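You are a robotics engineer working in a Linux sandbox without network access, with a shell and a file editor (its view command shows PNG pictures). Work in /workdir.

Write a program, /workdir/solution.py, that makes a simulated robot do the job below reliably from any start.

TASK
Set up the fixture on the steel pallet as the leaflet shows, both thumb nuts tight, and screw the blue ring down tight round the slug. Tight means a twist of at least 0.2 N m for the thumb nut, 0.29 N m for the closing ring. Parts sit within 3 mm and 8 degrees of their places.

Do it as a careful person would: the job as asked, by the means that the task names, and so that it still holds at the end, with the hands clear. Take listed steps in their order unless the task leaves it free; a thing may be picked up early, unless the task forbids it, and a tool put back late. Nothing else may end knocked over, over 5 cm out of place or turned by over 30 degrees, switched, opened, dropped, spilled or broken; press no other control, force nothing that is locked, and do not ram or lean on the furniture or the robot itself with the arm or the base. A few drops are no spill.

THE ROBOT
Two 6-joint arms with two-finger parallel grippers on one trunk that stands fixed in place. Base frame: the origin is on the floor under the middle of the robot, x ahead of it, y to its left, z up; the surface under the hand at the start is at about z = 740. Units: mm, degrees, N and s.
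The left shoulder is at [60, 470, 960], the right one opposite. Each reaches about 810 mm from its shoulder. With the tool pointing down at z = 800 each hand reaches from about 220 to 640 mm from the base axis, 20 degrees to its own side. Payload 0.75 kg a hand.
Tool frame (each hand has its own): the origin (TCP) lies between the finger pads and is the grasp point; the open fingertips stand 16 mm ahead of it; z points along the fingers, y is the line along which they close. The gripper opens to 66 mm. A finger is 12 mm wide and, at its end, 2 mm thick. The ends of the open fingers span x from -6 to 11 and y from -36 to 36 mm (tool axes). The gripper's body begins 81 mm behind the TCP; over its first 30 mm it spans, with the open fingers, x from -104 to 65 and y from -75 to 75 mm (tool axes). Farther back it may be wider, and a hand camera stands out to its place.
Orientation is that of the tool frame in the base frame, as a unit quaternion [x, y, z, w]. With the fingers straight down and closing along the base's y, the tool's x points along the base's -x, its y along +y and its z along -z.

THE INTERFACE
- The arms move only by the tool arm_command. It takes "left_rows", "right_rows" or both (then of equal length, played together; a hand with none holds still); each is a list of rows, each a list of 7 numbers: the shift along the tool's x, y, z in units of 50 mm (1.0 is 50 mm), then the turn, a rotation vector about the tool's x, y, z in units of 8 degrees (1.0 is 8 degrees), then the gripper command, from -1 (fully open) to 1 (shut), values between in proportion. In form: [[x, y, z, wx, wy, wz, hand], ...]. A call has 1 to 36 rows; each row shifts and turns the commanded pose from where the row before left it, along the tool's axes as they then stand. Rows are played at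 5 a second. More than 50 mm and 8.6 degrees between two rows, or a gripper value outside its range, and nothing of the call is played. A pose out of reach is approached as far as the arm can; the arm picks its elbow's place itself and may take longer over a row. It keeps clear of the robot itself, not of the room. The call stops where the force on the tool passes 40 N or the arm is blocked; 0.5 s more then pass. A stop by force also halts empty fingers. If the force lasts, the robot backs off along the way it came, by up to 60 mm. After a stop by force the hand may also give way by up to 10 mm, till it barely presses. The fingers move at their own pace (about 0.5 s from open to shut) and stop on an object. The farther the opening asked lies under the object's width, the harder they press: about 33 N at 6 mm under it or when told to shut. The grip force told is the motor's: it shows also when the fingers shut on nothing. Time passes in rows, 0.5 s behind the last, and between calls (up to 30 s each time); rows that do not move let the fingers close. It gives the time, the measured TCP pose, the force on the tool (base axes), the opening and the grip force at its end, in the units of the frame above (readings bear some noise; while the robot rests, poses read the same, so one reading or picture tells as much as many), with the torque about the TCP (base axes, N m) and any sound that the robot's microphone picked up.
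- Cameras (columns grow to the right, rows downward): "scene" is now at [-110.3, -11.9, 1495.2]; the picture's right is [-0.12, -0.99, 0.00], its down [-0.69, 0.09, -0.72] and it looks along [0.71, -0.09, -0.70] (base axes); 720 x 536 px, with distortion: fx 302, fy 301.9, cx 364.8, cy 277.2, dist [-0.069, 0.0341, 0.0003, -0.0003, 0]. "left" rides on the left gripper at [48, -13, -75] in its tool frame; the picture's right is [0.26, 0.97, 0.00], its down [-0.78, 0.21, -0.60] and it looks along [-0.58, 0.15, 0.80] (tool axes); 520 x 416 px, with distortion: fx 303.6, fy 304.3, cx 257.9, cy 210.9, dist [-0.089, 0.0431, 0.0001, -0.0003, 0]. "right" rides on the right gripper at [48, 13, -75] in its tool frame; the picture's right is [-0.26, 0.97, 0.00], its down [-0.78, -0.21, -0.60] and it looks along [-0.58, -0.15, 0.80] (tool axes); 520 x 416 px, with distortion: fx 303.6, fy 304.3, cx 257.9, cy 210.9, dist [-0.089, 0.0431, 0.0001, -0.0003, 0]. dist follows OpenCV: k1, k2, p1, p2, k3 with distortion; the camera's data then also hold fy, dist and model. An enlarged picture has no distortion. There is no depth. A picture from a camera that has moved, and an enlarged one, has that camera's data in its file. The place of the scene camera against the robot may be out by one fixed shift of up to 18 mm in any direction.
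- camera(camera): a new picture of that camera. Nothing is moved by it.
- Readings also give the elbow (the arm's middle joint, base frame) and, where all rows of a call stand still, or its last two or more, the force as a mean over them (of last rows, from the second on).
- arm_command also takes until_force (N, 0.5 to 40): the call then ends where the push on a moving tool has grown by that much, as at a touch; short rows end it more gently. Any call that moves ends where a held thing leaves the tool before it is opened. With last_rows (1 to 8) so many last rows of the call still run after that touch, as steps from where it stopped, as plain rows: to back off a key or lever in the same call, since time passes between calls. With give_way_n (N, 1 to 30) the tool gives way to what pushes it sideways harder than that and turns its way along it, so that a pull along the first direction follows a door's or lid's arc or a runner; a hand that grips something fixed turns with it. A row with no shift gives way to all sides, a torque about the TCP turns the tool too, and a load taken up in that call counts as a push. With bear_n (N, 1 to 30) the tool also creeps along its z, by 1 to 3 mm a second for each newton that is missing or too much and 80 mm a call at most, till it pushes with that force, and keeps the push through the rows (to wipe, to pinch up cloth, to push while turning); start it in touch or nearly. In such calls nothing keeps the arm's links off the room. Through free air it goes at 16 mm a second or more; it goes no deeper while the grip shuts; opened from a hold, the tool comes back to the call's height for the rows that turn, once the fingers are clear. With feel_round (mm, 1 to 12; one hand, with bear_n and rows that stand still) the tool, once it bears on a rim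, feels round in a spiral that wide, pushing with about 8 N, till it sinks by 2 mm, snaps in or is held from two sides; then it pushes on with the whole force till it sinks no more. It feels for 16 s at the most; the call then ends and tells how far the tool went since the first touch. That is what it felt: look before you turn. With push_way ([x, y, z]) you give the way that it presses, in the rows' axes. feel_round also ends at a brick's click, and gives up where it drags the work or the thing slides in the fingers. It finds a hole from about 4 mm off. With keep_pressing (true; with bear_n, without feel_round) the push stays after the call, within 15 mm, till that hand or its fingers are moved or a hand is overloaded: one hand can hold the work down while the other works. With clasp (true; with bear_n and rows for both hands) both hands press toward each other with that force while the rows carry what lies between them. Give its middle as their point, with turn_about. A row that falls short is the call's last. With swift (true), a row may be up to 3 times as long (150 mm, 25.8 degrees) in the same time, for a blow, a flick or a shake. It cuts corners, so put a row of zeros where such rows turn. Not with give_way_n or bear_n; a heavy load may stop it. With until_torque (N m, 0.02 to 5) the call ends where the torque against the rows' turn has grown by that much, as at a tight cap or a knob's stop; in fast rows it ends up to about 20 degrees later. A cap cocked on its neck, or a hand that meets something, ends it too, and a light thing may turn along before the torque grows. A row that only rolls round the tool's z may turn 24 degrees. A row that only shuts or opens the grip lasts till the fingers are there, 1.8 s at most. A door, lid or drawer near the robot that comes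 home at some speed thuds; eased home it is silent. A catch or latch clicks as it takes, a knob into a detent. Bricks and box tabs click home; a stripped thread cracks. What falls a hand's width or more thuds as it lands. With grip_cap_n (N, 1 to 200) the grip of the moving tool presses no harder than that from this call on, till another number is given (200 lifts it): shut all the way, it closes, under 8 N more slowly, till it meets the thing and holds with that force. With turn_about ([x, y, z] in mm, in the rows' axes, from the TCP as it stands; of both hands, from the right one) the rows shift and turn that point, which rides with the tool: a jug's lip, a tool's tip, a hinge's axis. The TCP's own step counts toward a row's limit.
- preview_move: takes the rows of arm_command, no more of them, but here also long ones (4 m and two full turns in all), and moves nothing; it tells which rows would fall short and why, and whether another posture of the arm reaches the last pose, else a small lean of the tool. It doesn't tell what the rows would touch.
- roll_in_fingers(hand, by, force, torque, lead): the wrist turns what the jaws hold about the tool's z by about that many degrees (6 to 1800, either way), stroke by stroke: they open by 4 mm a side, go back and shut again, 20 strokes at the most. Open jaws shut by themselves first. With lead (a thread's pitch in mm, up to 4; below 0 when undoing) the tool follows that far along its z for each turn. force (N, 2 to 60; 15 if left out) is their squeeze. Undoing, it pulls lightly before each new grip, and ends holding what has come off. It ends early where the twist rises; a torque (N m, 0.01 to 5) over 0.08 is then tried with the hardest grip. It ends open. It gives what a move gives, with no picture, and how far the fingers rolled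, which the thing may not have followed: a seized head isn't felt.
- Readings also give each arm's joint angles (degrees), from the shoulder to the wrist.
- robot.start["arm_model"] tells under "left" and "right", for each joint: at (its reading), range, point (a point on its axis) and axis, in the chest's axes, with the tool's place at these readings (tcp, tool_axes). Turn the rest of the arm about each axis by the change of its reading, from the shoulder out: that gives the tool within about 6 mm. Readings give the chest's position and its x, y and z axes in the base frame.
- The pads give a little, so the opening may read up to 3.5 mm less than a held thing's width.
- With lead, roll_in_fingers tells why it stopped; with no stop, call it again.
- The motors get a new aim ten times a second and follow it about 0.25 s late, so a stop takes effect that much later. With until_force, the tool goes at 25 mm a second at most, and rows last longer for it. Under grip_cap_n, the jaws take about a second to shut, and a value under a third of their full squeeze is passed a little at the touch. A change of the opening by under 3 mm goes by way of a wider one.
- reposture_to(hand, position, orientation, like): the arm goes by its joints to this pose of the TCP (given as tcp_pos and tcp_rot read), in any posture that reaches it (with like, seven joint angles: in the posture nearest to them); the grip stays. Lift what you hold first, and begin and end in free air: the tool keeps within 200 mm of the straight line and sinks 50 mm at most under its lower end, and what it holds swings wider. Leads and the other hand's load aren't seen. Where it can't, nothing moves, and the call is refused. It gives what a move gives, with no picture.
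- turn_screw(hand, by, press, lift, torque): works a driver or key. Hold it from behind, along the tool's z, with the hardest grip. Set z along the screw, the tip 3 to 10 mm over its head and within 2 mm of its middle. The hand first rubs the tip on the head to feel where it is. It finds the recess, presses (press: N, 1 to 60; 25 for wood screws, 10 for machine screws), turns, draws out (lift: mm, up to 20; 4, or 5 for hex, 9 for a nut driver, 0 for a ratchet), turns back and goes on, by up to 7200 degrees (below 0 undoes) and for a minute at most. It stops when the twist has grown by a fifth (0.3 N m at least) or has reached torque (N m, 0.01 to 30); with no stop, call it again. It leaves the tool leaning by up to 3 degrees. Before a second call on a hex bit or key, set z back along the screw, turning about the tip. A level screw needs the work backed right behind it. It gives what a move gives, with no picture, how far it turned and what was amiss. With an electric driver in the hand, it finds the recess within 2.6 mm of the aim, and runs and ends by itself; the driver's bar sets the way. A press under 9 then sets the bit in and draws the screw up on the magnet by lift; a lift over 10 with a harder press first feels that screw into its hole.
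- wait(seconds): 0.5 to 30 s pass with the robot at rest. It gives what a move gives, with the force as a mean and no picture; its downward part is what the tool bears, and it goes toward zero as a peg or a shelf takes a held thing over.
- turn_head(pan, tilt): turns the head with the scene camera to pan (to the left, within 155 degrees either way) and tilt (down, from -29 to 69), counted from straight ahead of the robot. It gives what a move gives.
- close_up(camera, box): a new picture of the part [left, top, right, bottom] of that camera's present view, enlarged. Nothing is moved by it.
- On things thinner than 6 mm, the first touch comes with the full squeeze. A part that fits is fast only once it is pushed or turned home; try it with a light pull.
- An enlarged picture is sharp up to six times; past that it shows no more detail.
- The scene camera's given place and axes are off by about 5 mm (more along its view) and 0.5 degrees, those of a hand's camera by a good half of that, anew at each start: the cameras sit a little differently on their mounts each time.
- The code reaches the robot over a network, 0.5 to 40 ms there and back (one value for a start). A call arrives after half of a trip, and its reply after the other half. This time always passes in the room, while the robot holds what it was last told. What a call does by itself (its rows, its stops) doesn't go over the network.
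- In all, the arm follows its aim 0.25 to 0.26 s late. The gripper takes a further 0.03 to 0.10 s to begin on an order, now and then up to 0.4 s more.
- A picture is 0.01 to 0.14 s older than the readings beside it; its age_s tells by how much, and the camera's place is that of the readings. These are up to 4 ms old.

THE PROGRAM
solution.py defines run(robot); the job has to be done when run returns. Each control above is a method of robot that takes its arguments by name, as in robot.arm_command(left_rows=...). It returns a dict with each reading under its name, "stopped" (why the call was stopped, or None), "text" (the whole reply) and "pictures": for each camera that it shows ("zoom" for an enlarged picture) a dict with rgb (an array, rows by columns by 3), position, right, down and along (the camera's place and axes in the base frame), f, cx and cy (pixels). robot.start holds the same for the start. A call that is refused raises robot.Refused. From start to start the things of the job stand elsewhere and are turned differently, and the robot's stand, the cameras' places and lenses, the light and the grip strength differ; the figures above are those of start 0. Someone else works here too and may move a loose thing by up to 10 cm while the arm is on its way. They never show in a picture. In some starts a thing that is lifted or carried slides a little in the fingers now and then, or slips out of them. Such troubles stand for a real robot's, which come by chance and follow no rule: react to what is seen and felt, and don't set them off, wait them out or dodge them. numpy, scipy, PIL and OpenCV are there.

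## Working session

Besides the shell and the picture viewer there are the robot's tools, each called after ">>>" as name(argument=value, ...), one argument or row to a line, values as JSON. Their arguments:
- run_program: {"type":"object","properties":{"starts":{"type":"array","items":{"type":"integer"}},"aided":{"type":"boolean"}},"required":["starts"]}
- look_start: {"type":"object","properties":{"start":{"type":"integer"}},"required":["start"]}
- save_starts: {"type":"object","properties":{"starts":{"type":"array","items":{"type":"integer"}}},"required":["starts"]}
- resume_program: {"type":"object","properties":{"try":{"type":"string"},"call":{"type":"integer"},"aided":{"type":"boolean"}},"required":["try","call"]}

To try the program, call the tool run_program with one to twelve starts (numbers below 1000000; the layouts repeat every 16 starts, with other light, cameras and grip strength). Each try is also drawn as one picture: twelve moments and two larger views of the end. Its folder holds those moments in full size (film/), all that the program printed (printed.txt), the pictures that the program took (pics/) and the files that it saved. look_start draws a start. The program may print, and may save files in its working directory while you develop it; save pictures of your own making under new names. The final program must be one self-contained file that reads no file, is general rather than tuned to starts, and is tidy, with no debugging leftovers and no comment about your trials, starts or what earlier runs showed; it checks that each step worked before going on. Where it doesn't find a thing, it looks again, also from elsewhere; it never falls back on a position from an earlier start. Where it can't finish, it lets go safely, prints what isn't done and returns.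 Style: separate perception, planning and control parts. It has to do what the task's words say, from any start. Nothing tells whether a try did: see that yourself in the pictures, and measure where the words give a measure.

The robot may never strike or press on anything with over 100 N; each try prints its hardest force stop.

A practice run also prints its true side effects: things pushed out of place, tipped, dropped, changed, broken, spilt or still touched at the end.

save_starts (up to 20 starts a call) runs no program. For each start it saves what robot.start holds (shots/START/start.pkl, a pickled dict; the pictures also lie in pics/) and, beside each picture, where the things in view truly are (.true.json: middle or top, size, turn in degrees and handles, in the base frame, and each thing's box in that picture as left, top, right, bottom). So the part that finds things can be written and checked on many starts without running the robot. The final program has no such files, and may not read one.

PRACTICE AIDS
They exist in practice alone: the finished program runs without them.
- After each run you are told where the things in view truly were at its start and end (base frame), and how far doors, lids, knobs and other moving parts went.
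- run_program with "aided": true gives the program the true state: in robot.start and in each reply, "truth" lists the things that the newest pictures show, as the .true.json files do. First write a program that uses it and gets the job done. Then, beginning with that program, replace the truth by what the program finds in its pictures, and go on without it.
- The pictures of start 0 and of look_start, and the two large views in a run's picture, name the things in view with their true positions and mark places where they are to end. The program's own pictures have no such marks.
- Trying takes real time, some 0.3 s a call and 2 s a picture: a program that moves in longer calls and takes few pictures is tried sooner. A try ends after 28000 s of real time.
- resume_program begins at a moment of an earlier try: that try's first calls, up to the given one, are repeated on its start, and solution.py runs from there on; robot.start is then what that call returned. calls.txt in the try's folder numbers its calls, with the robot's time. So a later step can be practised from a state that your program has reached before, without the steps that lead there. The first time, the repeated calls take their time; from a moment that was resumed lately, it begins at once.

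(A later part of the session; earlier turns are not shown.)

```bash
cd /workdir; ls -R runs/003_start1 | head -70; cat runs/003_start1/calls.txt; head -c 5000 runs/003_start1/printed.txt
```

```text
runs/003_start1:
calls.txt
film
film.png
pics
printed.txt
solution.py

runs/003_start1/film:
00_0s.png
01_0s.png
02_6s.png
03_6s.png
04_6s.png
05_6s.png
06_6s.png
07_6s.png
08_6s.png
09_6s.png
10_6s.png
11_6s.png

runs/003_start1/pics:
000_left.json
000_left.png
000_right.json
000_right.png
000_scene.json
000_scene.png
004_scene.json
004_scene.png
005_zoom.json
005_zoom.png
006_zoom.json
006_zoom.png
007_zoom.json
007_zoom.png
008_zoom.json
008_zoom.png
009_zoom.json
009_zoom.png
010_zoom.json
010_zoom.png
011_zoom.json
011_zoom.png
012_zoom.json
012_zoom.png
1 3.0 s arm_command
2 5.5 s arm_command
3 5.5 s camera
4 5.5 s close_up
5 5.6 s close_up
6 5.6 s close_up
7 5.6 s close_up
8 5.6 s close_up
9 5.6 s close_up
10 5.6 s close_up
11 5.6 s close_up
['Refused', '_answer', '_n', 'start']
[{'name': 'dowel pin', 'centre': [369.0, -3.0, 778.0], 'size': [10.0, 10.0, 40.0], 'yaw': -20.0, 'tilt': 0, 'foot_top_z': [758.0, 798.0]}, {'name': 'dowel pin', 'centre': [320.0, -109.0, 778.0], 'size': [10.0, 10.0, 40.0], 'yaw': -105.0, 'tilt': 0, 'foot_top_z': [758.0, 798.0]}, {'name': 'riser plate', 'centre': [459.0, 202.0, 765.0], 'size': [150.0, 56.0, 14.0], 'yaw': -99.0, 'tilt': 0, 'foot_top_z': [758.0, 772.0]}, {'name': 'chuck body', 'centre': [554.0, 88.0, 776.0], 'size': [150.0, 56.0, 36.0], 'yaw': 96.0, 'tilt': 0, 'foot_top_z': [758.0, 794.0]}, {'name': 'soft jaw', 'centre': [450.0, -135.0, 777.0], 'size': [36.0, 16.0, 38.0], 'yaw': -90.0, 'tilt': 0, 'foot_top_z': [758.0, 796.0]}, {'name': 'soft jaw', 'centre': [450.0, -210.0, 777.0], 'size': [36.0, 16.0, 38.0], 'yaw': -90.0, 'tilt':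 0, 'foot_top_z': [758.0, 796.0]}, {'name': 'slim aluminium slug', 'centre': [276.0, 36.0, 753.0], 'size': [25.0, 25.0, 58.0], 'yaw': -91.0, 'tilt': 90, 'foot_top_z': [735.0, 770.0]}, {'name': 'thumb nut', 'centre': [327.0, -219.0, 766.0], 'size': [26.0, 26.0, 17.0], 'yaw': -82.0, 'tilt': 0, 'foot_top_z': [758.0, 775.0]}, {'name': 'thumb nut', 'centre': [489.0, -199.0, 766.0], 'size': [26.0, 26.0, 17.0], 'yaw': -169.0, 'tilt': 0, 'foot_top_z': [758.0, 775.0]}, {'name': 'closing ring', 'centre': [584.0, -204.0, 773.0], 'size': [58.0, 58.0, 30.0], 'yaw': 154.0, 'tilt': 0, 'foot_top_z': [758.0, 788.0]}, {'name': 'steel pallet', 'centre': [450.0, 0.0, 792.0], 'size': [170.0, 100.0, 69.0], 'yaw': -90.0, 'tilt': 0, 'foot_top_z': [758.0, 827.0]}, {'name': 'fixture kit board', 'centre': [460.0, 0.0, 759.0], 'size': [540.0, 300.0, 38.0], 'yaw': -90.0, 'tilt': 0, 'foot_top_z': [740.0, 778.0]}, {'name': 'knurled collet nut', 'centre': [540.0, 380.0, 752.0], 'size': [34.0, 34.0, 24.0], 'yaw': 90.0, 'tilt': 0, 'foot_top_z': [740.0, 764.0]}, {'name': 'knurled collet nut', 'centre': [606.0, 380.0, 752.0], 'size': [34.0, 34.0, 24.0], 'yaw': 90.0, 'tilt': 0, 'foot_top_z': [740.0, 764.0]}, {'name': 'fixture leaflet', 'centre': [765.0, 66.0, 873.0], 'size': [420.0, 193.0, 265.0], 'yaw': -87.0, 'tilt': 0, 'foot_top_z': [740.0, 1005.0]}, {'name': 'white banded end mill', 'centre': [559.0, 449.0, 781.0], 'size': [10.0, 10.0, 75.0], 'yaw': -90.0, 'tilt': 0, 'foot_top_z': [744.0, 819.0]}]
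t: 3.0
left_tcp_pos: [397.8, 558.3, 997.5]
left_tcp_rot: [0.001, 1.0, -0.01, 0.003]
left_contact_force: [-3.2, -1.0, -1.8]
left_torque: [0.05, -0.11, 0.0]
left_gripper_width: 66.0
left_gripper_force: 0.0
left_joint angles: [-15.3, -0.6, 0.0, 102.8, 1.2, 77.9, -15.8]
left_elbow: [113.1, 485.9, 1259.3]
right_tcp_pos: [373.5, -189.4, 1013.4]
right_tcp_rot: [-0.001, 1.0, -0.004, -0.004]
right_contact_force: [-1.6, -0.8, -0.6]
right_torque: [0.04, 0.0, 0.01]
right_gripper_width: 66.1
right_gripper_force: 0.0
right_joint angles: [41.9, 12.7, 0.0, 82.3, -0.1, 85.6, 41.7]
right_elbow: [152.5, -386.5, 1237.0]
left joints allow a turn about the tool's z of: [160.0, -190.0]
chest position: [-0.2, -0.1, 960.2]
chest axes: [[1.0, 0.0, 0.0], [0.0, 1.0, 0.0], [0.0, 0.0, 1.0]]
head pan, tilt: [8.5, 49.7]
['stopped', 'text', 't', 'left_tcp_pos', 'left_tcp_rot', 'left_contact_force', 'left_torque', 'left_gripper_width', 'left_gripper_force', 'left_joint angles', 'left_elbow', 'right_tcp_pos', 'right_tcp_rot', 'right_contact_force', 'right_torque', 'right_gripper_width', 'right_gripper_force', 'right_joint angles', 'right_elbow', "left joints allow a turn about the tool's z of", 'chest position', 'chest axes', 'head pan, tilt', 'truth', 'pictures'] []
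t: 5.5
left_tcp_pos: [398.6, 558.8, 997.8]
left_tcp_rot: [0.001, 1.0, -0.01, 0.002]
left_contact_force: [-3.9, -1.8, -1.2]
left_torque: [0.02, -0.13, -0.02]
left_gripper_width: 66.0
left_gripper_force: 0.2
left_joint angles: [-15.4, -0.5, 0.0, 102.6, 1.2, 78.0, -15.8]
left_elbow: [115.8, 486.1, 1258.5]
right_tcp_pos: [397.4, -556.7, 998.6]
right_tcp_rot: [-0.003, 1.0, 0.008, 0.001]
right_contact_force: [-2.9, 1.9, -0.9]
right_torque: [0.02, 0.04, -0.04]
right_gripper_width: 66.1
right_gripper_force: 0.0
right_joint angles: [-14.9, -0.8, 0.0, 102.8, 0.9, 78.2, -15.5]
right_elbow: [112.7, -487.9, 1261.5]
right joints allow a turn about the tool's z of: [190.0, -160.0]
chest position: [-0.2, -0.1, 960.2]
chest axes: [[1.0, 0.0, 0.0], [0.0, 1.0, 0.0], [0.0, 0.0, 1.0]]
head pan, tilt: [8.5, 49.7]
['stopped', 'text', 't', 'left_tcp_pos', 'left_tcp_rot', 'left_contact_force', 'left_torque', 'left_gripper_width', 'left_gripper_force', 'left_joint angles', 'left_elbow', 'right_tcp_pos', 'right_tcp_rot', 'right_contact_force', 'right_torque', 'right_gripper_width', 'right_gripper_force', 'right_joint angles', 'right_elbow', "right joints allow a turn about the tool's z of", 'chest position', 'chest axes', 'head pan, tilt', 'truth', 'pictures'] []
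taken
4.26 times; it has an f, cx and cy of its own {'position': array([-116.8,   13.4, 1486. ]), 'right': array([ 0.1475, -0.9891,  0.    ]), 'down': array([
```

View /workdir/runs/003_start1/pics/005_zoom.png

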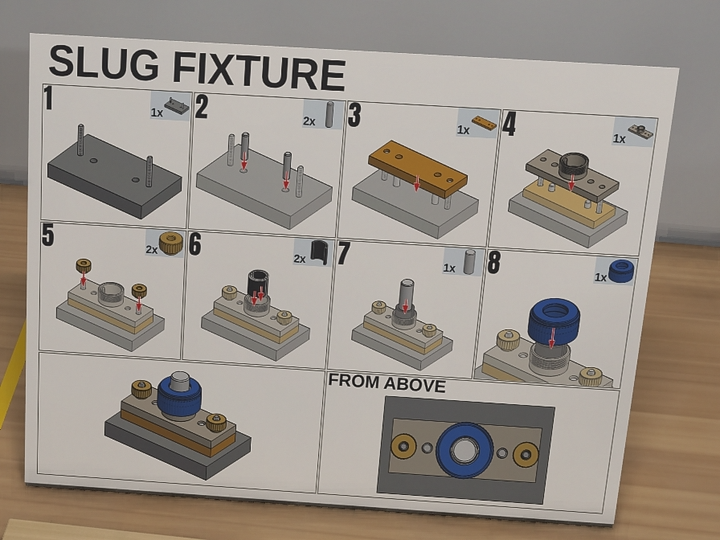

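View /workdir/runs/003_start1/pics/006_zoom.png

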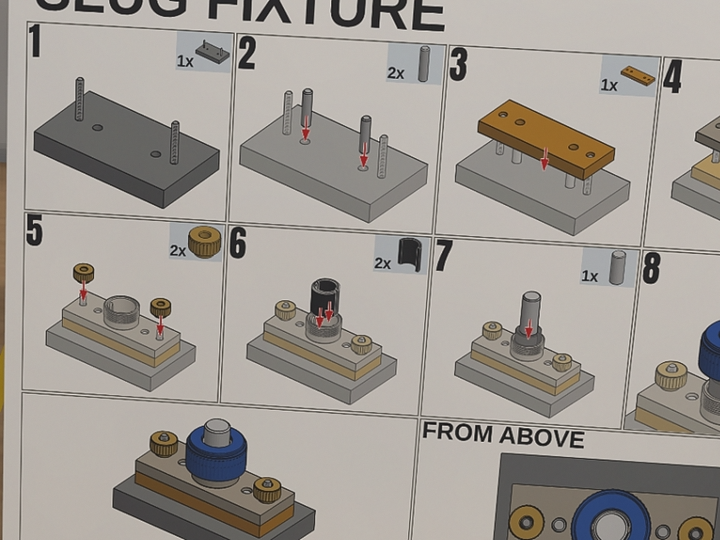

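View /workdir/runs/003_start1/pics/009_zoom.png

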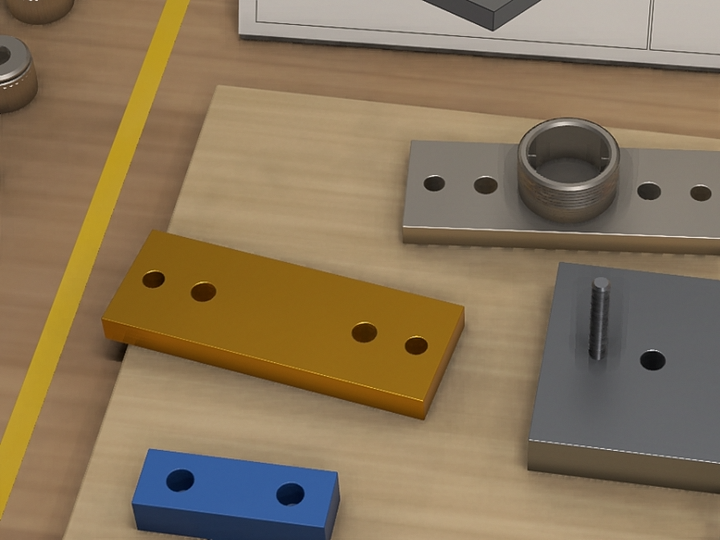

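View /workdir/runs/003_start1/pics/010_zoom.png

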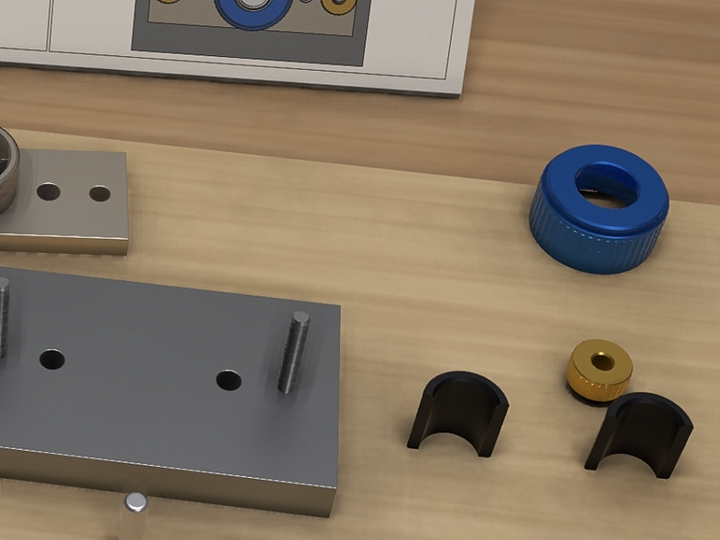

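View /workdir/runs/003_start1/film.png

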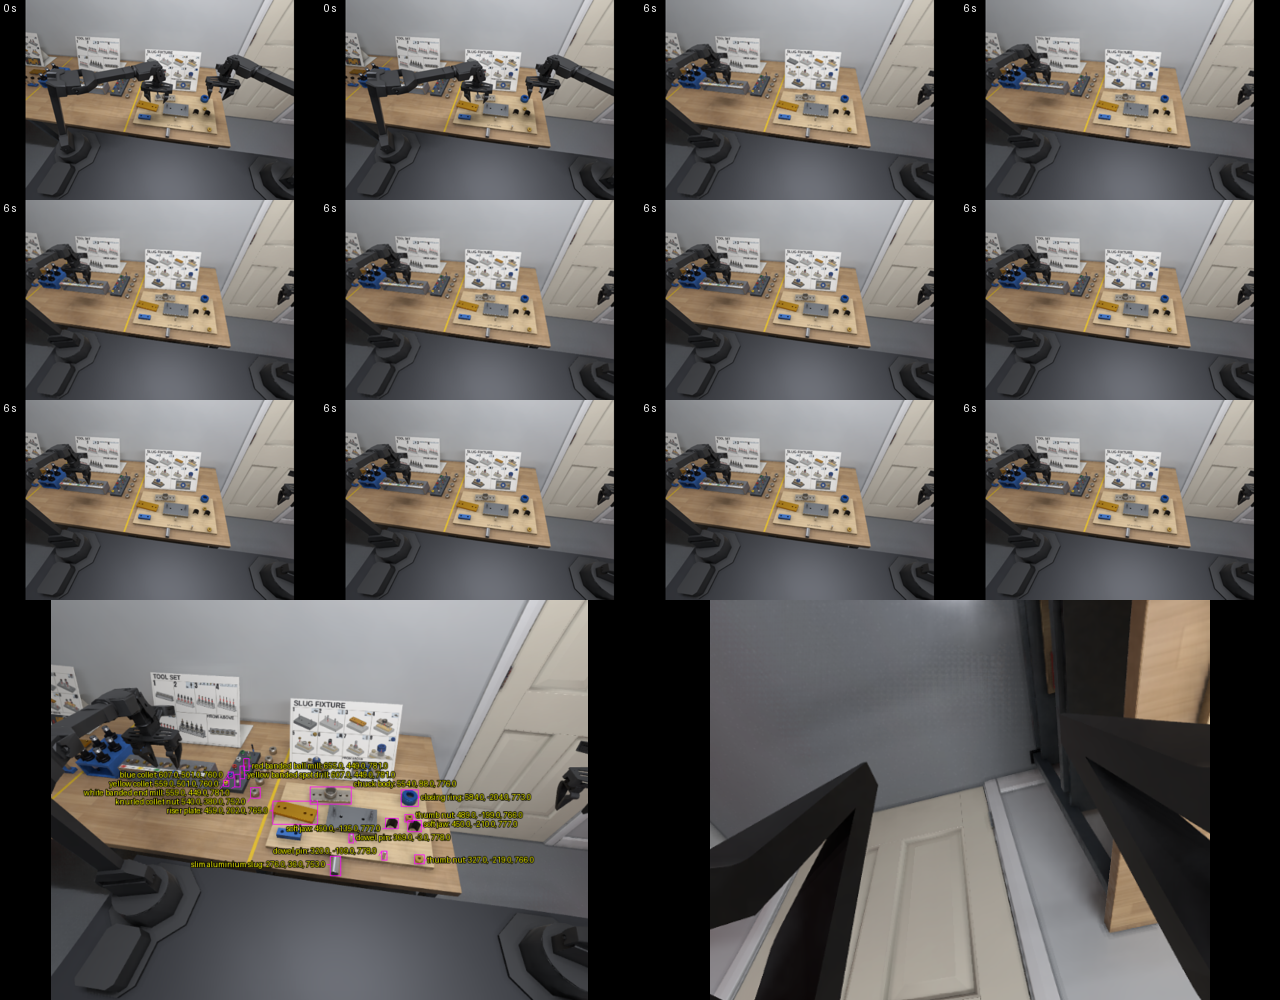

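```bash
mkdir -p /workdir/dev; cd /workdir; cat > dev/explib.py <<'E'
import numpy as np, cv2, pickle, time, os
from scipy.spatial.transform import Rotation as Rot
LOG=[]
def rz(a): return Rot.from_euler('z',a,degrees=True)
DOWN=Rot.from_quat([0,1,0,0])
SH={'left':np.array([60,470,960.]),'right':np.array([60,-470,960.])}
CAM={'left':(np.array([48,-13,-75.]),np.array([-.58,.15,.8])),'right':(np.array([48,13,-75.]),np.array([-.58,-.15,.8]))}
def tool(yaw,lean=0): return rz(yaw)*Rot.from_euler('y',-lean,degrees=True)*DOWN
def rows_to(p0,R0,p1,R1,g,step=40,n=None):
    n=n or int(max(np.ceil(np.linalg.norm(p1-p0)/step),np.ceil(np.degrees((R0.inv()*R1).magnitude())/7.5),1))
    rv=(R0.inv()*R1).as_rotvec()/n
    rows=[];Rc=R0
    for i in range(n):
        d=Rc.inv().apply((p1-p0)/n)
        rows.append([float(v) for v in list(d/50)+list(np.degrees(rv)/8)+[g]]); Rc=Rc*Rot.from_rotvec(rv)
    return rows
class X:
    def __init__(s,robot):
        s.r=robot; s.last=robot.start; s.g={'left':-1,'right':-1}
        s.cmd={h:s.pose(h) for h in ('left','right')}
        LOG.append(('start',{},{k:v for k,v in robot.start.items() if k!='pictures'}))
    def pose(s,h): return np.array(s.last[h+'_tcp_pos']),Rot.from_quat(s.last[h+'_tcp_rot'])
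    def call(s,name,**kw):
        t=time.time()
        r=getattr(s.r,name)(**kw)
        if 't' in r: s.last=r
        LOG.append((name,kw,dict(r,last={k:v for k,v in s.last.items() if k not in('pictures','truth','text')},real=time.time()-t)))
        return r
    def go(s,h,p,R=None,g=None,step=40,n=None,hold=0,**kw):
        p=np.array(p,float); R=R or s.cmd[h][1]
        if g is not None: s.g[h]=g
        rows=rows_to(*s.cmd[h],p,R,s.g[h],step,n)+[[0]*6+[s.g[h]]]*hold
        for i in range(0,len(rows),36): r=s.call('arm_command',**{h+'_rows':rows[i:i+36]},**kw)
        s.cmd[h]=(p,R); s.show(h); return r
    def show(s,h,tag=''):
        p,R=s.pose(h); r=s.last
        print(tag,h,'t',r['t'],'cmd',s.cmd[h][0].round(1),'err',(p-s.cmd[h][0]).round(1),np.degrees((R*s.cmd[h][1].inv()).as_rotvec()).round(1),'F',r[h+'_contact_force'],'w',r[h+'_gripper_width'],'q',r[h+'_joint angles'],r['stopped'] or '')
    def view(s,h,target,d,yaw,lean=0):
        R=tool(yaw,lean); c,a=CAM[h]
        return s.go(h,np.array(target)-R.apply(c+d*a),R)
    def pic(s,c): return s.call('camera',camera=c)
    def zoom(s,c,u,v,k):
        W,H=(720,536) if c=='scene' else (520,416)
        w,h=W/k/2,H/k/2
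        u=min(max(u,w),W-w); v=min(max(v,h),H-h)
        return s.call('close_up',camera=c,box=[int(u-w),int(v-h),int(u+w),int(v+h)])
def save(): pickle.dump(LOG,open('log.pkl','wb'))
E
cat > dev/e1.py <<'E'
def run(robot):
    print(os.getcwd(), os.listdir('.'), os.path.exists('/workdir/dev'), os.cpu_count())
    x=X(robot)
    x.go('left',[350,400,1000],tool(0))
    h='right'
    x.go(h,[380,-80,900],tool(45))
    for i in range(4): x.go(h,x.cmd[h][0])
    x.call('wait',seconds=3); x.show(h,'wait')
    for d in ([1,0,0],[0,1,0],[0,0,-1]):
        for sg in (1,-1):
            for i in range(6): x.go(h,x.cmd[h][0]+sg*np.array(d)*1.0)
    P=[400,-50,782]
    for yaw,lean,d in ((45,0,220),(90,0,220),(0,0,220),(45,20,220),(45,-20,220),(135,0,220),(-45,0,220),(45,0,300)):
        x.view(h,P,d,yaw,lean); x.pic(h)
    x.view(h,[400,-112,790],180,45); x.zoom(h,258,211,3)
    x.view(h,[400,-185,777],170,0); x.zoom(h,258,211,3.5)
    x.view(h,[400,-185,777],170,90); x.zoom(h,258,211,3.5)
    x.view(h,[400,-185,777],190,0,-25); x.zoom(h,258,211,3.5)
    x.view(h,[445,-339,765],180,20); x.zoom(h,258,211,3)
    x.view(h,[533,-345,748],180,20); x.zoom(h,258,211,4.5)
    x.view(h,[534,-77,787],200,40); x.zoom(h,258,211,3)
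    x.view(h,[330,-83,778],190,40); x.zoom(h,258,211,4)
    x.go(h,[350,-400,1000],tool(0))
    h='left'
    x.view(h,[395,135,772],220,-20); x.zoom(h,258,211,2)
    x.view(h,[395,135,772],220,-20,-25); x.zoom(h,258,211,2)
    x.view(h,[541,228,775],220,-20); x.zoom(h,258,211,2); x.zoom(h,258,211,4)
    x.view(h,[541,228,775],220,-20,-25); x.zoom(h,258,211,2); x.zoom(h,258,211,4)
    save()
E
cat dev/explib.py dev/e1.py > solution.py
```

```text
(no output)
```

>>> run_program(
  starts=[0],
)

```text
start 0: the program ran to its end; ended at 84 s after 86 calls; force stops 0; side effects: none; picture: runs/004_start0/film.png
truly, at the start (base frame, mm): dowel pin middle [330.0, -83.0, 778.0], turned 179.0 degrees; dowel pin middle [284.0, 174.0, 778.0], turned 12.0 degrees; riser plate middle [395.0, 135.0, 765.0], turned -90.0 degrees; chuck body middle [541.0, 228.0, 775.0], turned -93.0 degrees; soft jaw middle [400.0, -185.0, 777.0], turned -90.0 degrees; soft jaw middle [400.0, -260.0, 777.0], turned -90.0 degrees; slim aluminium slug middle [534.0, -77.0, 787.0], turned 17.0 degrees; thumb nut middle [533.0, -345.0, 748.0], turned 95.0 degrees; thumb nut middle [487.0, -65.0, 766.0], turned 14.0 degrees; closing ring middle [445.0, -339.0, 765.0], turned 173.0 degrees; steel pallet middle [400.0, -50.0, 792.0], turned -90.0 degrees; fixture kit board middle [410.0, -50.0, 759.0], turned -90.0 degrees; knurled collet nut middle [490.0, 330.0, 752.0], turned 90.0 degrees; knurled collet nut middle [556.0, 330.0, 752.0], turned 90.0 degrees; white banded end mill middle [509.0, 399.0, 781.0], turned -90.0 degrees
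truly, at the end (base frame, mm): dowel pin middle [330.0, -83.0, 778.0], turned 179.0 degrees; dowel pin middle [284.0, 174.0, 778.0], turned 12.0 degrees; riser plate middle [395.0, 135.0, 765.0], turned -90.0 degrees; chuck body middle [541.0, 228.0, 775.0], turned -93.0 degrees; soft jaw middle [400.0, -185.0, 777.0], turned -90.0 degrees; soft jaw middle [400.0, -260.0, 777.0], turned -90.0 degrees; slim aluminium slug middle [534.0, -77.0, 787.0], turned 17.0 degrees; thumb nut middle [533.0, -345.0, 748.0], turned 95.0 degrees; thumb nut middle [487.0, -65.0, 766.0], turned 14.0 degrees; closing ring middle [445.0, -339.0, 765.0], turned 173.0 degrees; knurled collet nut middle [490.0, 330.0, 752.0], turned 90.0 degrees; knurled collet nut middle [556.0, 330.0, 752.0], turned 90.0 degrees; white banded end mill middle [509.0, 399.0, 781.0], turned -90.0 degrees; knurled collet nut middle [622.0, 330.0, 752.0], turned 90.0 degrees; yellow banded spot drill middle [557.0, 399.0, 781.0], turned -90.0 degrees; red banded ball mill middle [605.0, 399.0, 781.0], turned -90.0 degrees
 -64.3 904.1] err [-1.  -0.1  2.9] [ 0.2 -0.7  0. ] F [-3.8, -6.0, -0.9] w 66.0 q [52.9, 50.1, 0.0, 42.1, 2.4, 107.0, 8.3] 
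 right t 50.2 cmd [ 442.1 -120.4  883. ] err [ -1.3  -0.5 -13.1] [-1.5  1.  -0.2] F [6.0, 5.2, -0.6] w 66.0 q [42.7, 39.0, 0.0, 67.7, -0.5, 75.0, -92.0] 
 right t 55.6 cmd [357.9  20.4 883. ] err [1.5 0.1 3.2] [ 0.1 -0.4  0.2] F [-5.7, -9.6, -0.9] w 66.0 q [58.7, 52.3, 0.0, 39.7, -0.2, 87.7, 103.5] 
 right t 58.9 cmd [ 288.3 -116.5  947. ] err [ 0.3  2.1 -8.6] [-1.1  0.5 -0.1] F [2.8, 5.2, -0.1] w 66.0 q [57.3, 16.4, 0.0, 91.6, -0.2, 73.2, 12.4] 
 right t 60.1 cmd [ 350.2 -142.   859. ] err [0.6 2.3 8.1] [ 0.5 -0.5  0. ] F [0.4, -0.2, 1.9] w 66.0 q [48.7, 23.6, 0.0, 95.1, -0.2, 60.7, 3.6] 
 right t 62.1 cmd [ 349.4 -172.5  838. ] err [-0.1  1.6 -3.4] [-0.3  0.3  0.5] F [2.5, 3.5, -0.1] w 66.0 q [46.0, 23.7, 0.0, 102.3, -0.1, 54.5, 45.6] 
 right t 65.1 cmd [ 387.5 -235.6  838. ] err [-1.5  1.6 -6.9] [-0.6  0.8 -0.2] F [3.6, 2.7, -1.6] w 66.0 q [35.9, 22.4, 0.0, 105.5, -0.1, 53.2, -54.0] 
 right t 68.2 cmd [ 376.2 -169.5  873.1] err [-0.9  1.   3.1] [ 0.2 -0.5  0.5] F [-5.2, -3.7, 1.0] w 66.0 q [37.1, 35.2, 0.0, 77.0, 14.6, 87.9, 33.3] 
 right t 69.8 cmd [ 387.2 -345.1  834. ] err [-1.2  3.6 -5.8] [-0.   1.4 -0.1] F [2.9, 1.7, -1.0] w 66.0 q [21.2, 15.3, 0.0, 118.0, 0.7, 48.0, 0.8] 
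 right t 71.0 cmd [ 475.2 -351.1  817. ] err [-2.4  3.1  3.1] [ 0.6 -0.1  0. ] F [-3.3, -0.6, 0.0] w 66.0 q [16.2, 27.1, 0.0, 99.8, 0.6, 52.9, -4.2] 
 right t 73.0 cmd [ 471.  -107.7  872. ] err [ 0.3 -1.   3.1] [ 0.5 -0.1 -0.1] F [-5.7, -5.1, -0.4] w 66.0 q [41.2, 44.2, 0.0, 57.1, 0.4, 78.4, 1.2] 
 right t 74.6 cmd [ 272.4 -111.1  855. ] err [ 2.1 -0.3 -7.7] [-1.   0.6  0.1] F [3.0, 4.6, -1.2] w 66.0 q [59.1, 23.0, 0.0, 100.6, 0.1, 57.6, 18.9] 
 right t 77.0 cmd [ 350. -400. 1000.] err [-0.9  2.1 -7.1] [0.2 1.3 0.3] F [1.1, 0.1, -3.2] w 66.0 q [13.7, -9.2, 0.0, 113.3, 0.5, 77.0, 13.2] 
 left t 79.3 cmd [313.4 143.4 873. ] err [0.4 1.9 4.9] [-0.2 -0.2  0.2] F [-3.3, 4.2, 0.7] w 66.0 q [52.0, 18.3, 0.0, 101.3, 0.0, 60.2, 32.1] 
 left t 80.7 cmd [360.5 126.3 897.2] err [-0.6 -0.6  4.1] [-0.3 -0.7 -0. ] F [-5.4, 5.1, -0.9] w 66.0 q [44.6, 39.8, 0.0, 63.4, 10.1, 98.9, 24.1] 
 left t 82.1 cmd [459.4 236.4 876. ] err [-2.4 -3.6 -9.6] [ 0.5  1.7 -0. ] F [6.4, -3.9, -0.7] w 66.0 q [30.7, 28.8, 0.0, 86.5, 0.5, 66.4, 10.4] 
 left t 83.5 cmd [506.5 219.3 900.2] err [-3.2 -1.   0.5] [-0.8 -0.9 -0.3] F [-8.2, 4.6, -0.8] w 66.0 q [28.2, 61.1, 0.0, 23.1, 4.1, 119.5, 9.1]
```

```bash
cd /workdir; ls runs/004_start0; head -46 runs/004_start0/printed.txt | cut -c1-170; ls runs/004_start0/pics | grep png | tr '\n' ' '
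```

```text
calls.txt
film
film.png
log.pkl
pics
printed.txt
solution.py
/workdir/runs/004_start0 ['.link', 'solution.py', 'printed.txt', 'pics'] True 2
 left t 2.1 cmd [ 350.  400. 1000.] err [ 1.1 -2.7 -2.7] [-0.2  1.  -0.1] F [6.2, -1.6, 1.7] w 66.0 q [13.7, -9.1, 0.0, 112.3, 0.6, 77.7, 13.4] 
 right t 3.9 cmd [380. -80. 900.] err [-1.3 -2.8  3.8] [-0.1 -0.  -0.6] F [-3.2, -4.3, 0.6] w 66.0 q [50.6, 32.5, 0.0, 72.5, -0.1, 75.1, 6.2] 
 right t 4.7 cmd [380. -80. 900.] err [ 0.1 -0.8  3.4] [ 0.1 -0.3 -0.1] F [-4.7, -5.3, -0.7] w 66.0 q [50.6, 32.9, 0.0, 71.9, -0.1, 75.0, 5.6] 
 right t 5.4 cmd [380. -80. 900.] err [ 0.2 -0.7  3.5] [ 0.2 -0.3 -0.1] F [-3.9, -5.9, -0.8] w 66.0 q [50.6, 32.9, 0.0, 71.8, -0.1, 75.0, 5.6] 
 right t 6.2 cmd [380. -80. 900.] err [ 0.3 -0.6  3.5] [ 0.2 -0.3 -0.1] F [-4.2, -3.8, -1.0] w 66.0 q [50.6, 32.9, 0.0, 71.8, -0.1, 75.0, 5.6] 
 right t 6.9 cmd [380. -80. 900.] err [ 0.4 -0.5  3.6] [ 0.2 -0.3 -0.1] F [-3.7, -4.7, -1.1] w 66.0 q [50.6, 32.9, 0.0, 71.7, -0.1, 75.0, 5.6] 
wait right t 10.4 cmd [380. -80. 900.] err [ 0.8 -0.1  3.8] [ 0.2 -0.3 -0.1] F [-2.6, -3.6, -0.6] w 66.0 q [50.6, 33.0, 0.0, 71.6, -0.1, 75.0, 5.6] 
 right t 11.2 cmd [381. -80. 900.] err [-0.2  0.   3.8] [ 0.2 -0.3 -0.1] F [-2.7, -2.3, -0.5] w 66.0 q [50.6, 33.0, 0.0, 71.6, -0.1, 75.1, 5.6] 
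 right t 11.9 cmd [382. -80. 900.] err [-0.6  0.5  4. ] [ 0.2 -0.4  0. ] F [-4.0, -4.5, -0.6] w 66.0 q [50.6, 33.2, 0.0, 71.2, -0.1, 75.3, 5.5] 
 right t 12.7 cmd [383. -80. 900.] err [-1.2  0.2  3.5] [ 0.1 -0.3  0. ] F [-4.3, -4.4, -0.4] w 66.0 q [50.5, 33.3, 0.0, 71.1, -0.1, 75.3, 5.5] 
 right t 13.4 cmd [384. -80. 900.] err [-0.8  0.6  3.5] [ 0.1 -0.3  0. ] F [-3.7, -4.2, -0.5] w 66.0 q [50.4, 33.5, 0.0, 70.7, -0.1, 75.5, 5.4] 
 right t 14.2 cmd [385. -80. 900.] err [-1.2  0.3  3.4] [ 0.1 -0.3  0. ] F [-4.5, -5.7, 0.3] w 66.0 q [50.3, 33.6, 0.0, 70.6, -0.1, 75.5, 5.3] 
 right t 14.9 cmd [386. -80. 900.] err [-1.7 -0.1  3.4] [ 0.1 -0.3  0. ] F [-4.7, -5.4, -0.3] w 66.0 q [50.3, 33.6, 0.0, 70.6, -0.1, 75.5, 5.2] 
 right t 15.7 cmd [385. -80. 900.] err [0.  0.1 3.3] [ 0.1 -0.3  0. ] F [-3.8, -4.2, -0.1] w 66.0 q [50.2, 33.6, 0.0, 70.6, -0.1, 75.5, 5.2] 
 right t 16.4 cmd [384. -80. 900.] err [1.1 0.1 3.3] [ 0.1 -0.3  0. ] F [-2.4, -1.8, 1.3] w 66.0 q [50.2, 33.7, 0.0, 70.5, -0.1, 75.5, 5.2] 
 right t 17.2 cmd [383. -80. 900.] err [2.  0.1 3.2] [ 0.1 -0.3  0. ] F [0.4, -0.9, 1.8] w 66.0 q [50.2, 33.7, 0.0, 70.5, -0.1, 75.5, 5.2] 
 right t 17.9 cmd [382. -80. 900.] err [2.6 0.3 3.1] [ 0.1 -0.3  0. ] F [1.2, 2.2, 1.0] w 66.0 q [50.3, 33.7, 0.0, 70.5, -0.1, 75.5, 5.2] 
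 right t 18.7 cmd [381. -80. 900.] err [2.7 0.5 2.6] [ 0.1 -0.2  0. ] F [0.8, 2.7, 1.4] w 66.0 q [50.4, 33.7, 0.0, 70.6, -0.1, 75.5, 5.3] 
 right t 19.4 cmd [380. -80. 900.] err [ 1.7 -0.5  0.2] [-0.1  0.1  0. ] F [1.3, 2.3, 0.8] w 66.0 q [50.5, 33.7, 0.0, 71.1, -0.1, 75.5, 5.4] 
 right t 20.2 cmd [380. -79. 900.] err [ 1.2 -1.2 -0.1] [-0.1  0.1  0. ] F [1.3, 1.9, 0.2] w 66.0 q [50.6, 33.7, 0.0, 71.2, -0.1, 75.4, 5.5] 
 right t 20.9 cmd [380. -78. 900.] err [ 1.3 -1.9 -0.1] [-0.1  0.1  0. ] F [-1.5, -3.0, -1.1] w 66.0 q [50.6, 33.7, 0.0, 71.2, -0.1, 75.4, 5.5] 
 right t 21.7 cmd [380. -77. 900.] err [ 1.2 -2.2  0.7] [-0.1 -0.   0. ] F [-3.6, -5.2, -1.2] w 66.0 q [50.6, 33.7, 0.0, 71.0, -0.1, 75.4, 5.5] 
 right t 22.4 cmd [380. -76. 900.] err [ 0.3 -1.7  1.1] [-0.1 -0.   0. ] F [-3.6, -4.6, -1.7] w 66.0 q [50.8, 33.7, 0.0, 70.9, -0.1, 75.4, 5.7] 
 right t 23.2 cmd [380. -75. 900.] err [ 0.8 -1.4  3.1] [ 0.2 -0.2  0. ] F [-4.4, -6.2, -0.4] w 66.0 q [50.9, 33.7, 0.0, 70.5, -0.1, 75.5, 5.7] 
 right t 23.9 cmd [380. -74. 900.] err [ 1.3 -1.7  3. ] [ 0.2 -0.2  0. ] F [-3.9, -5.7, -0.9] w 66.0 q [50.9, 33.9, 0.0, 70.2, -0.1, 75.6, 5.7] 
 right t 24.7 cmd [380. -75. 900.] err [ 1.4 -0.6  3.1] [ 0.2 -0.2  0. ] F [-3.9, -5.8, -0.9] w 66.0 q [50.9, 33.9, 0.0, 70.2, -0.1, 75.6, 5.7] 
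 right t 25.4 cmd [380. -76. 900.] err [1.4 0.5 3.1] [ 0.2 -0.2  0. ] F [-1.7, -3.0, 0.4] w 66.0 q [50.9, 33.9, 0.0, 70.2, -0.1, 75.6, 5.7] 
 right t 26.2 cmd [380. -77. 900.] err [1.4 1.5 3. ] [ 0.2 -0.2  0. ] F [0.4, 0.9, 0.6] w 66.0 q [50.9, 33.9, 0.0, 70.2, -0.1, 75.7, 5.7] 
 right t 26.9 cmd [380. -78. 900.] err [0.7 1.8 2. ] [ 0.  -0.1  0.2] F [1.2, 2.2, 0.3] w 66.0 q [50.9, 33.9, 0.0, 70.4, -0.1, 75.7, 5.7] 
 right t 27.7 cmd [380. -79. 900.] err [-0.4  1.7  0.1] [-0.3  0.   0.1] F [3.1, 1.8, 0.8] w 66.0 q [50.9, 33.9, 0.0, 70.7, -0.1, 75.6, 5.7] 
 right t 28.4 cmd [380. -80. 900.] err [ 0.4  1.4 -0.9] [-0.3  0.1  0. ] F [2.2, 3.6, 1.2] w 66.0 q [50.7, 33.9, 0.0, 70.9, -0.1, 75.5, 5.6] 
 right t 29.2 cmd [380. -80. 899.] err [ 0.2  0.8 -0.8] [-0.3  0.1  0. ] F [3.5, 3.1, 0.9] w 66.0 q [50.7, 33.9, 0.0, 71.1, -0.1, 75.3, 5.6] 
 right t 29.9 cmd [380. -80. 898.] err [0.3 0.9 0. ] [-0.1  0.1  0. ] F [0.8, 2.3, 0.9] w 66.0 q [50.7, 33.9, 0.0, 71.2, -0.1, 75.2, 5.6] 
 right t 30.7 cmd [380. -80. 897.] err [ 0.4  0.8 -0.3] [-0.1  0.1  0. ] F [2.9, 2.7, 1.7] w 66.0 q [50.7, 33.9, 0.0, 71.4, -0.1, 75.0, 5.6] 
 right t 31.4 cmd [380. -80. 896.] err [0.4 0.7 0.6] [-0.1  0.1  0. ] F [0.9, 0.6, 0.8] w 66.0 q [50.7, 33.9, 0.0, 71.4, -0.1, 74.9, 5.6] 
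 right t 32.2 cmd [380. -80. 895.] err [0.6 0.9 1.5] [-0.1 -0.   0. ] F [1.6, 2.1, 0.5] w 66.0 q [50.7, 33.9, 0.0, 71.4, -0.1, 74.8, 5.6] 
 right t 32.9 cmd [380. -80. 894.] err [0.8 1.2 2.3] [-0.1 -0.   0. ] F [1.8, 1.3, 1.2] w 66.0 q [50.7, 33.9, 0.0, 71.5, -0.1, 74.7, 5.6] 
 right t 33.7 cmd [380. -80. 895.] err [0.8 1.1 1.2] [-0.1 -0.   0. ] F [0.6, 1.1, 2.1] w 66.0 q [50.7, 33.9, 0.0, 71.5, -0.1, 74.7, 5.6] 
 right t 34.4 cmd [380. -80. 896.] err [0.6 1.  0.3] [-0.1 -0.   0. ] F [0.9, 1.1, 0.6] w 66.0 q [50.7, 33.9, 0.0, 71.5, -0.1, 74.7, 5.6] 
 right t 35.2 cmd [380. -80. 897.] err [ 0.6  0.9 -0.8] [-0.1 -0.   0. ] F [-2.2, -2.1, -0.4] w 66.0 q [50.7, 33.9, 0.0, 71.5, -0.1, 74.7, 5.6] 
 right t 35.9 cmd [380. -80. 898.] err [ 0.6  0.9 -1.8] [-0.1 -0.   0. ] F [3.0, 1.6, 0.3] w 66.0 q [50.7, 33.9, 0.0, 71.5, -0.1, 74.7, 5.6] 
 right t 36.6 cmd [380. -80. 899.] err [ 0.5  0.8 -2.8] [-0.1 -0.   0. ] F [0.4, 0.6, -0.5] w 66.0 q [50.7, 33.9, 0.0, 71.5, -0.1, 74.7, 5.6] 
 right t 37.4 cmd [380. -80. 900.] err [-0.2  0.1 -4. ] [-0.3  0.2  0. ] F [-0.9, -2.4, -1.6] w 66.0 q [50.7, 33.9, 0.0, 71.5, 0.0, 75.0, 5.6] 
 right t 38.4 cmd [329.6 -92.1 883. ] err [  1.1  -1.  -10.5] [-1.2  0.9  0. ] F [4.0, 5.6, -0.8] w 66.0 q [54.3, 28.5, 0.0, 85.7, 0.0, 67.3, 9.3] 
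 right t 40.1 cmd [ 380.  -129.6  883. ] err [-3.5 -0.8 -8.1] [-0.9  0.6 -0.3] F [-0.8, -1.8, -2.8] w 66.0 q [47.1, 28.1, 0.0, 85.8, -0.3, 67.1, -42.5] 
000_left.png 000_right.png 000_scene.png 052_right.png 054_right.png 057_right.png 059_right.png 061_right.png 064_right.png 067_right.png 069_right.png 071_zoom.png 074_zoom.png 076_zoom.png 079_zoom.png 081_zoom.png 083_zoom.png 085_zoom.png 088_zoom.png 091_zoom.png 094_zoom.png 096_zoom.png 097_zoom.png 099_zoom.png 100_zoom.png 
```

```bash
cd /workdir; cat > dev/mont.py <<'E'
import sys,cv2,numpy as np
def mont(ims,cols,w=None):
    ims=[cv2.imread(i) if isinstance(i,str) else i for i in ims]
    w=w or ims[0].shape[1]; h=int(w*ims[0].shape[0]/ims[0].shape[1])
    ims=[cv2.resize(i,(w,h),interpolation=cv2.INTER_AREA) for i in ims]
    while len(ims)%cols: ims.append(np.zeros_like(ims[0]))
    return np.vstack([np.hstack(ims[i:i+cols]) for i in range(0,len(ims),cols)])
if __name__=='__main__':
    cv2.imwrite(sys.argv[1],mont(sys.argv[4:],int(sys.argv[2]),int(sys.argv[3])))
E
P=runs/004_start0/pics; mkdir -p v; python3 dev/mont.py v/a.png 3 520 $P/052_right.png $P/054_right.png $P/057_right.png $P/061_right.png $P/064_right.png $P/071_zoom.png;  python3 dev/mont.py v/b.png 3 520 $P/074_zoom.png $P/076_zoom.png $P/079_zoom.png $P/081_zoom.png $P/083_zoom.png $P/085_zoom.png $P/088_zoom.png $P/094_zoom.png $P/096_zoom.png; python3 -c "
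import cv2; print(cv2.imread('$P/074_zoom.png').shape)"; cat $P/074_zoom.json
```

```text
(417, 520, 3)
{"position": [302.2, -157.7, 910.3], "right": [0.249, 0.9685, -0.0064], "down": [0.7799, -0.1966, 0.5943], "along": [0.5743, -0.153, -0.8043], "f": 1050.9, "cx": 261.3, "cy": 210.0, "age_s": 0.044}
```

View /workdir/v/a.png

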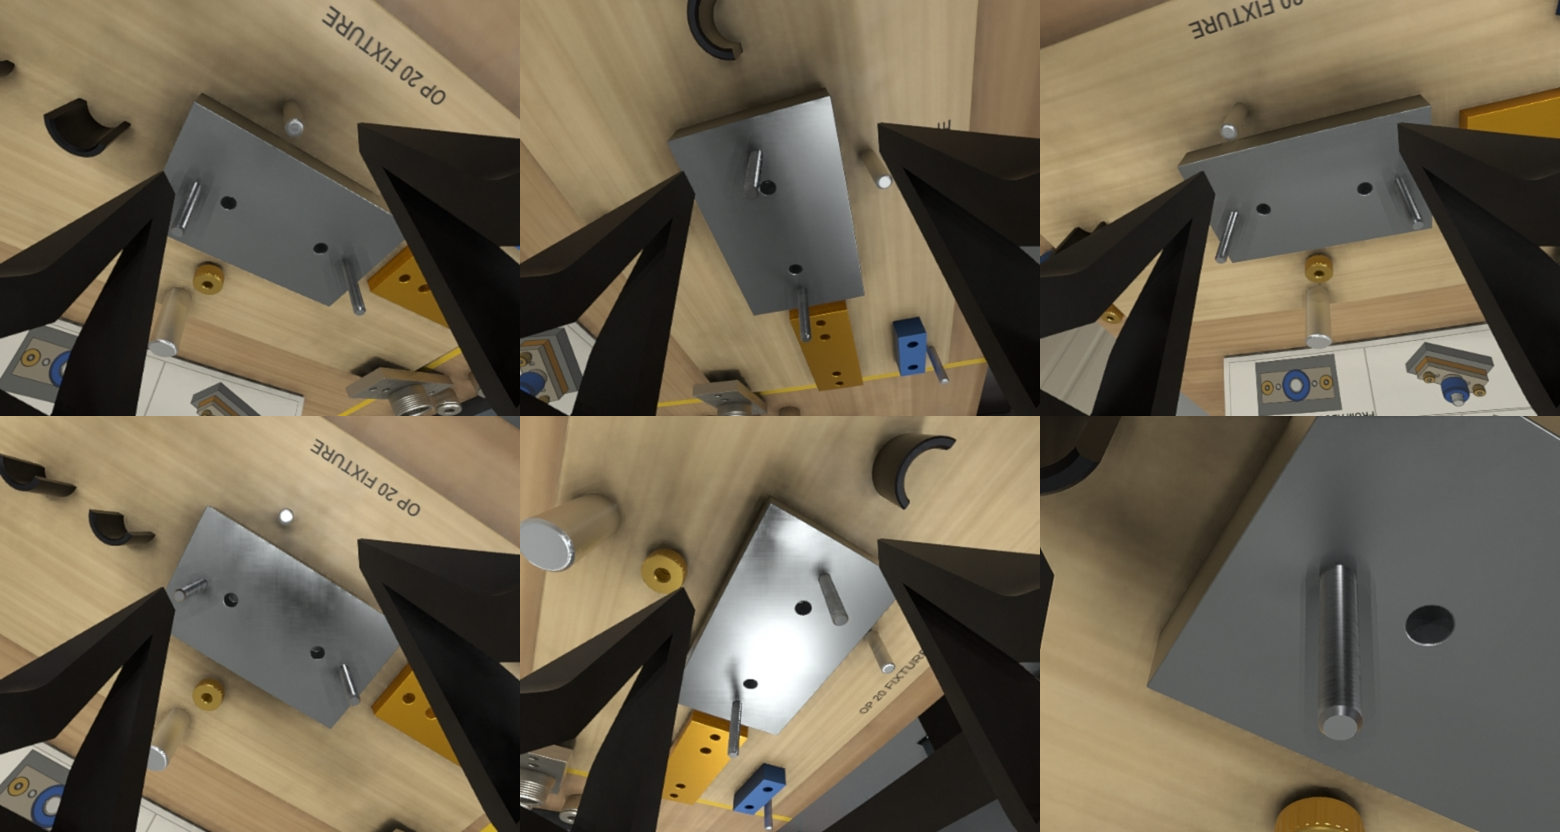

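View /workdir/v/b.png

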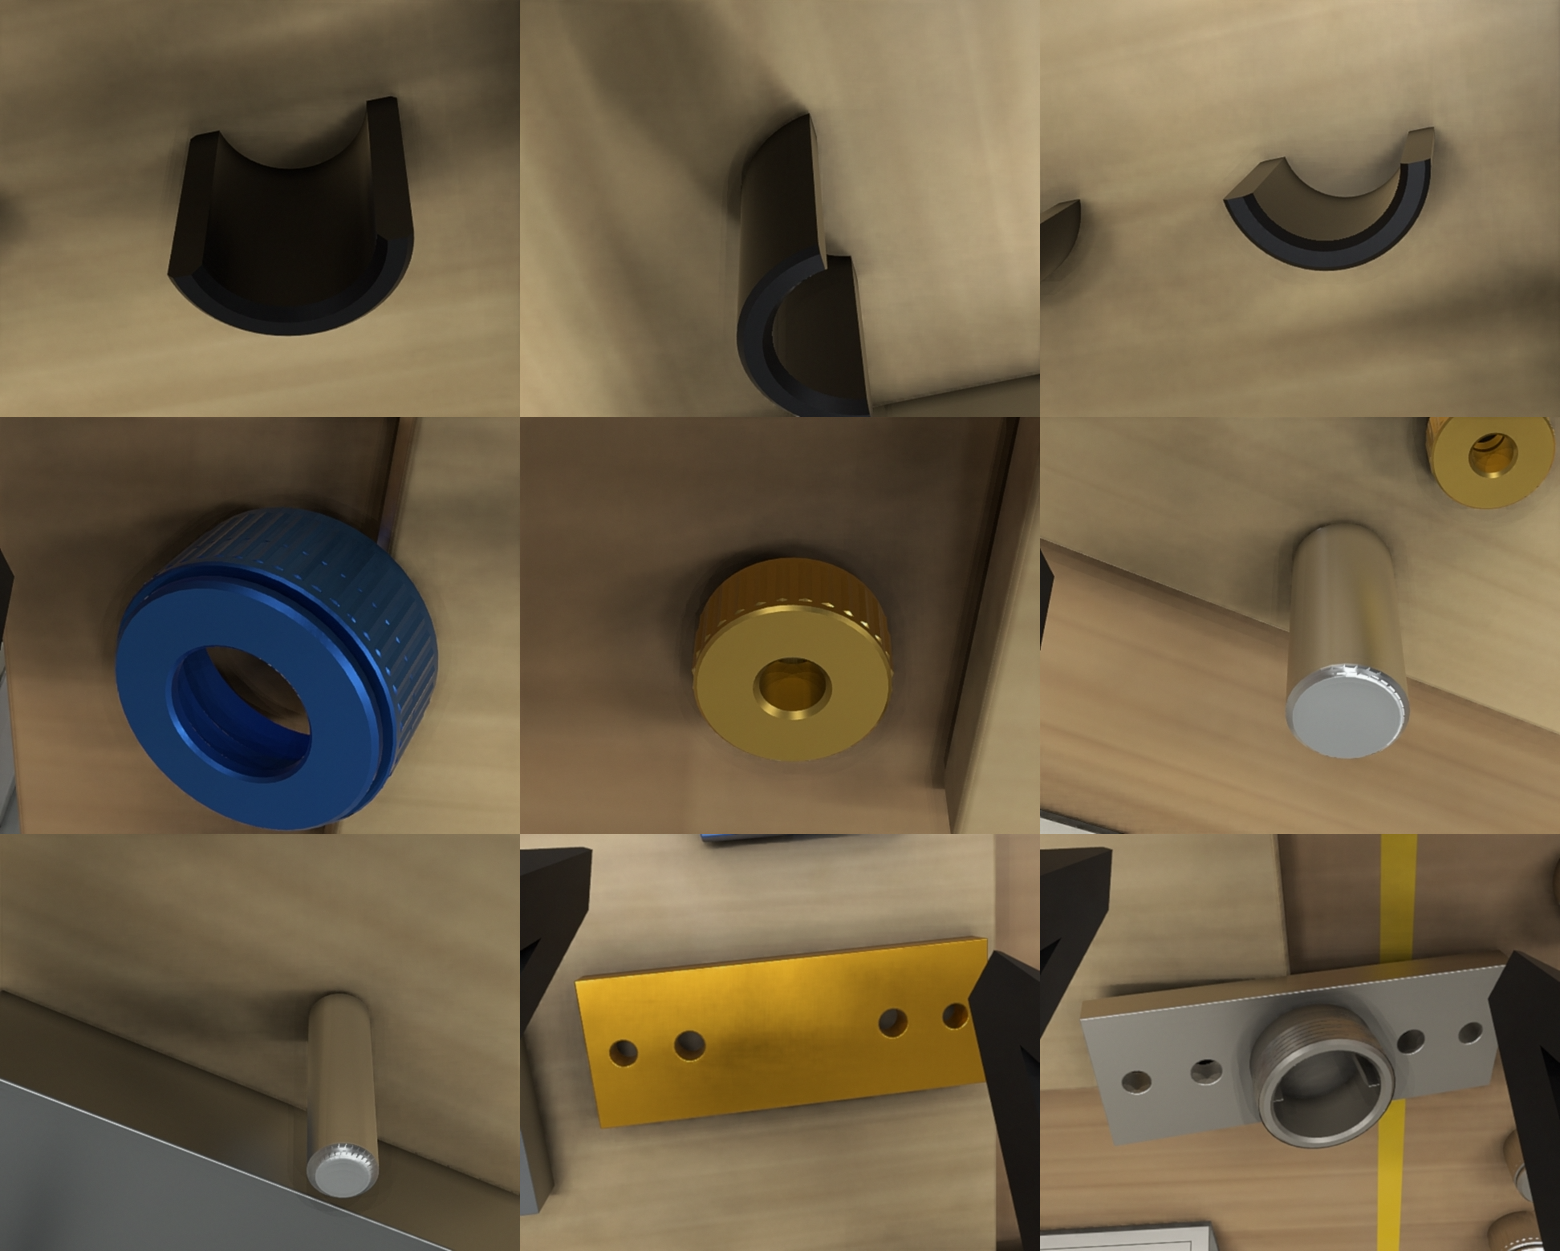

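```bash
cd /workdir; P=runs/004_start0/pics; python3 dev/mont.py v/a.png 2 700 $P/097_zoom.png $P/100_zoom.png
```

```text
(no output)
```

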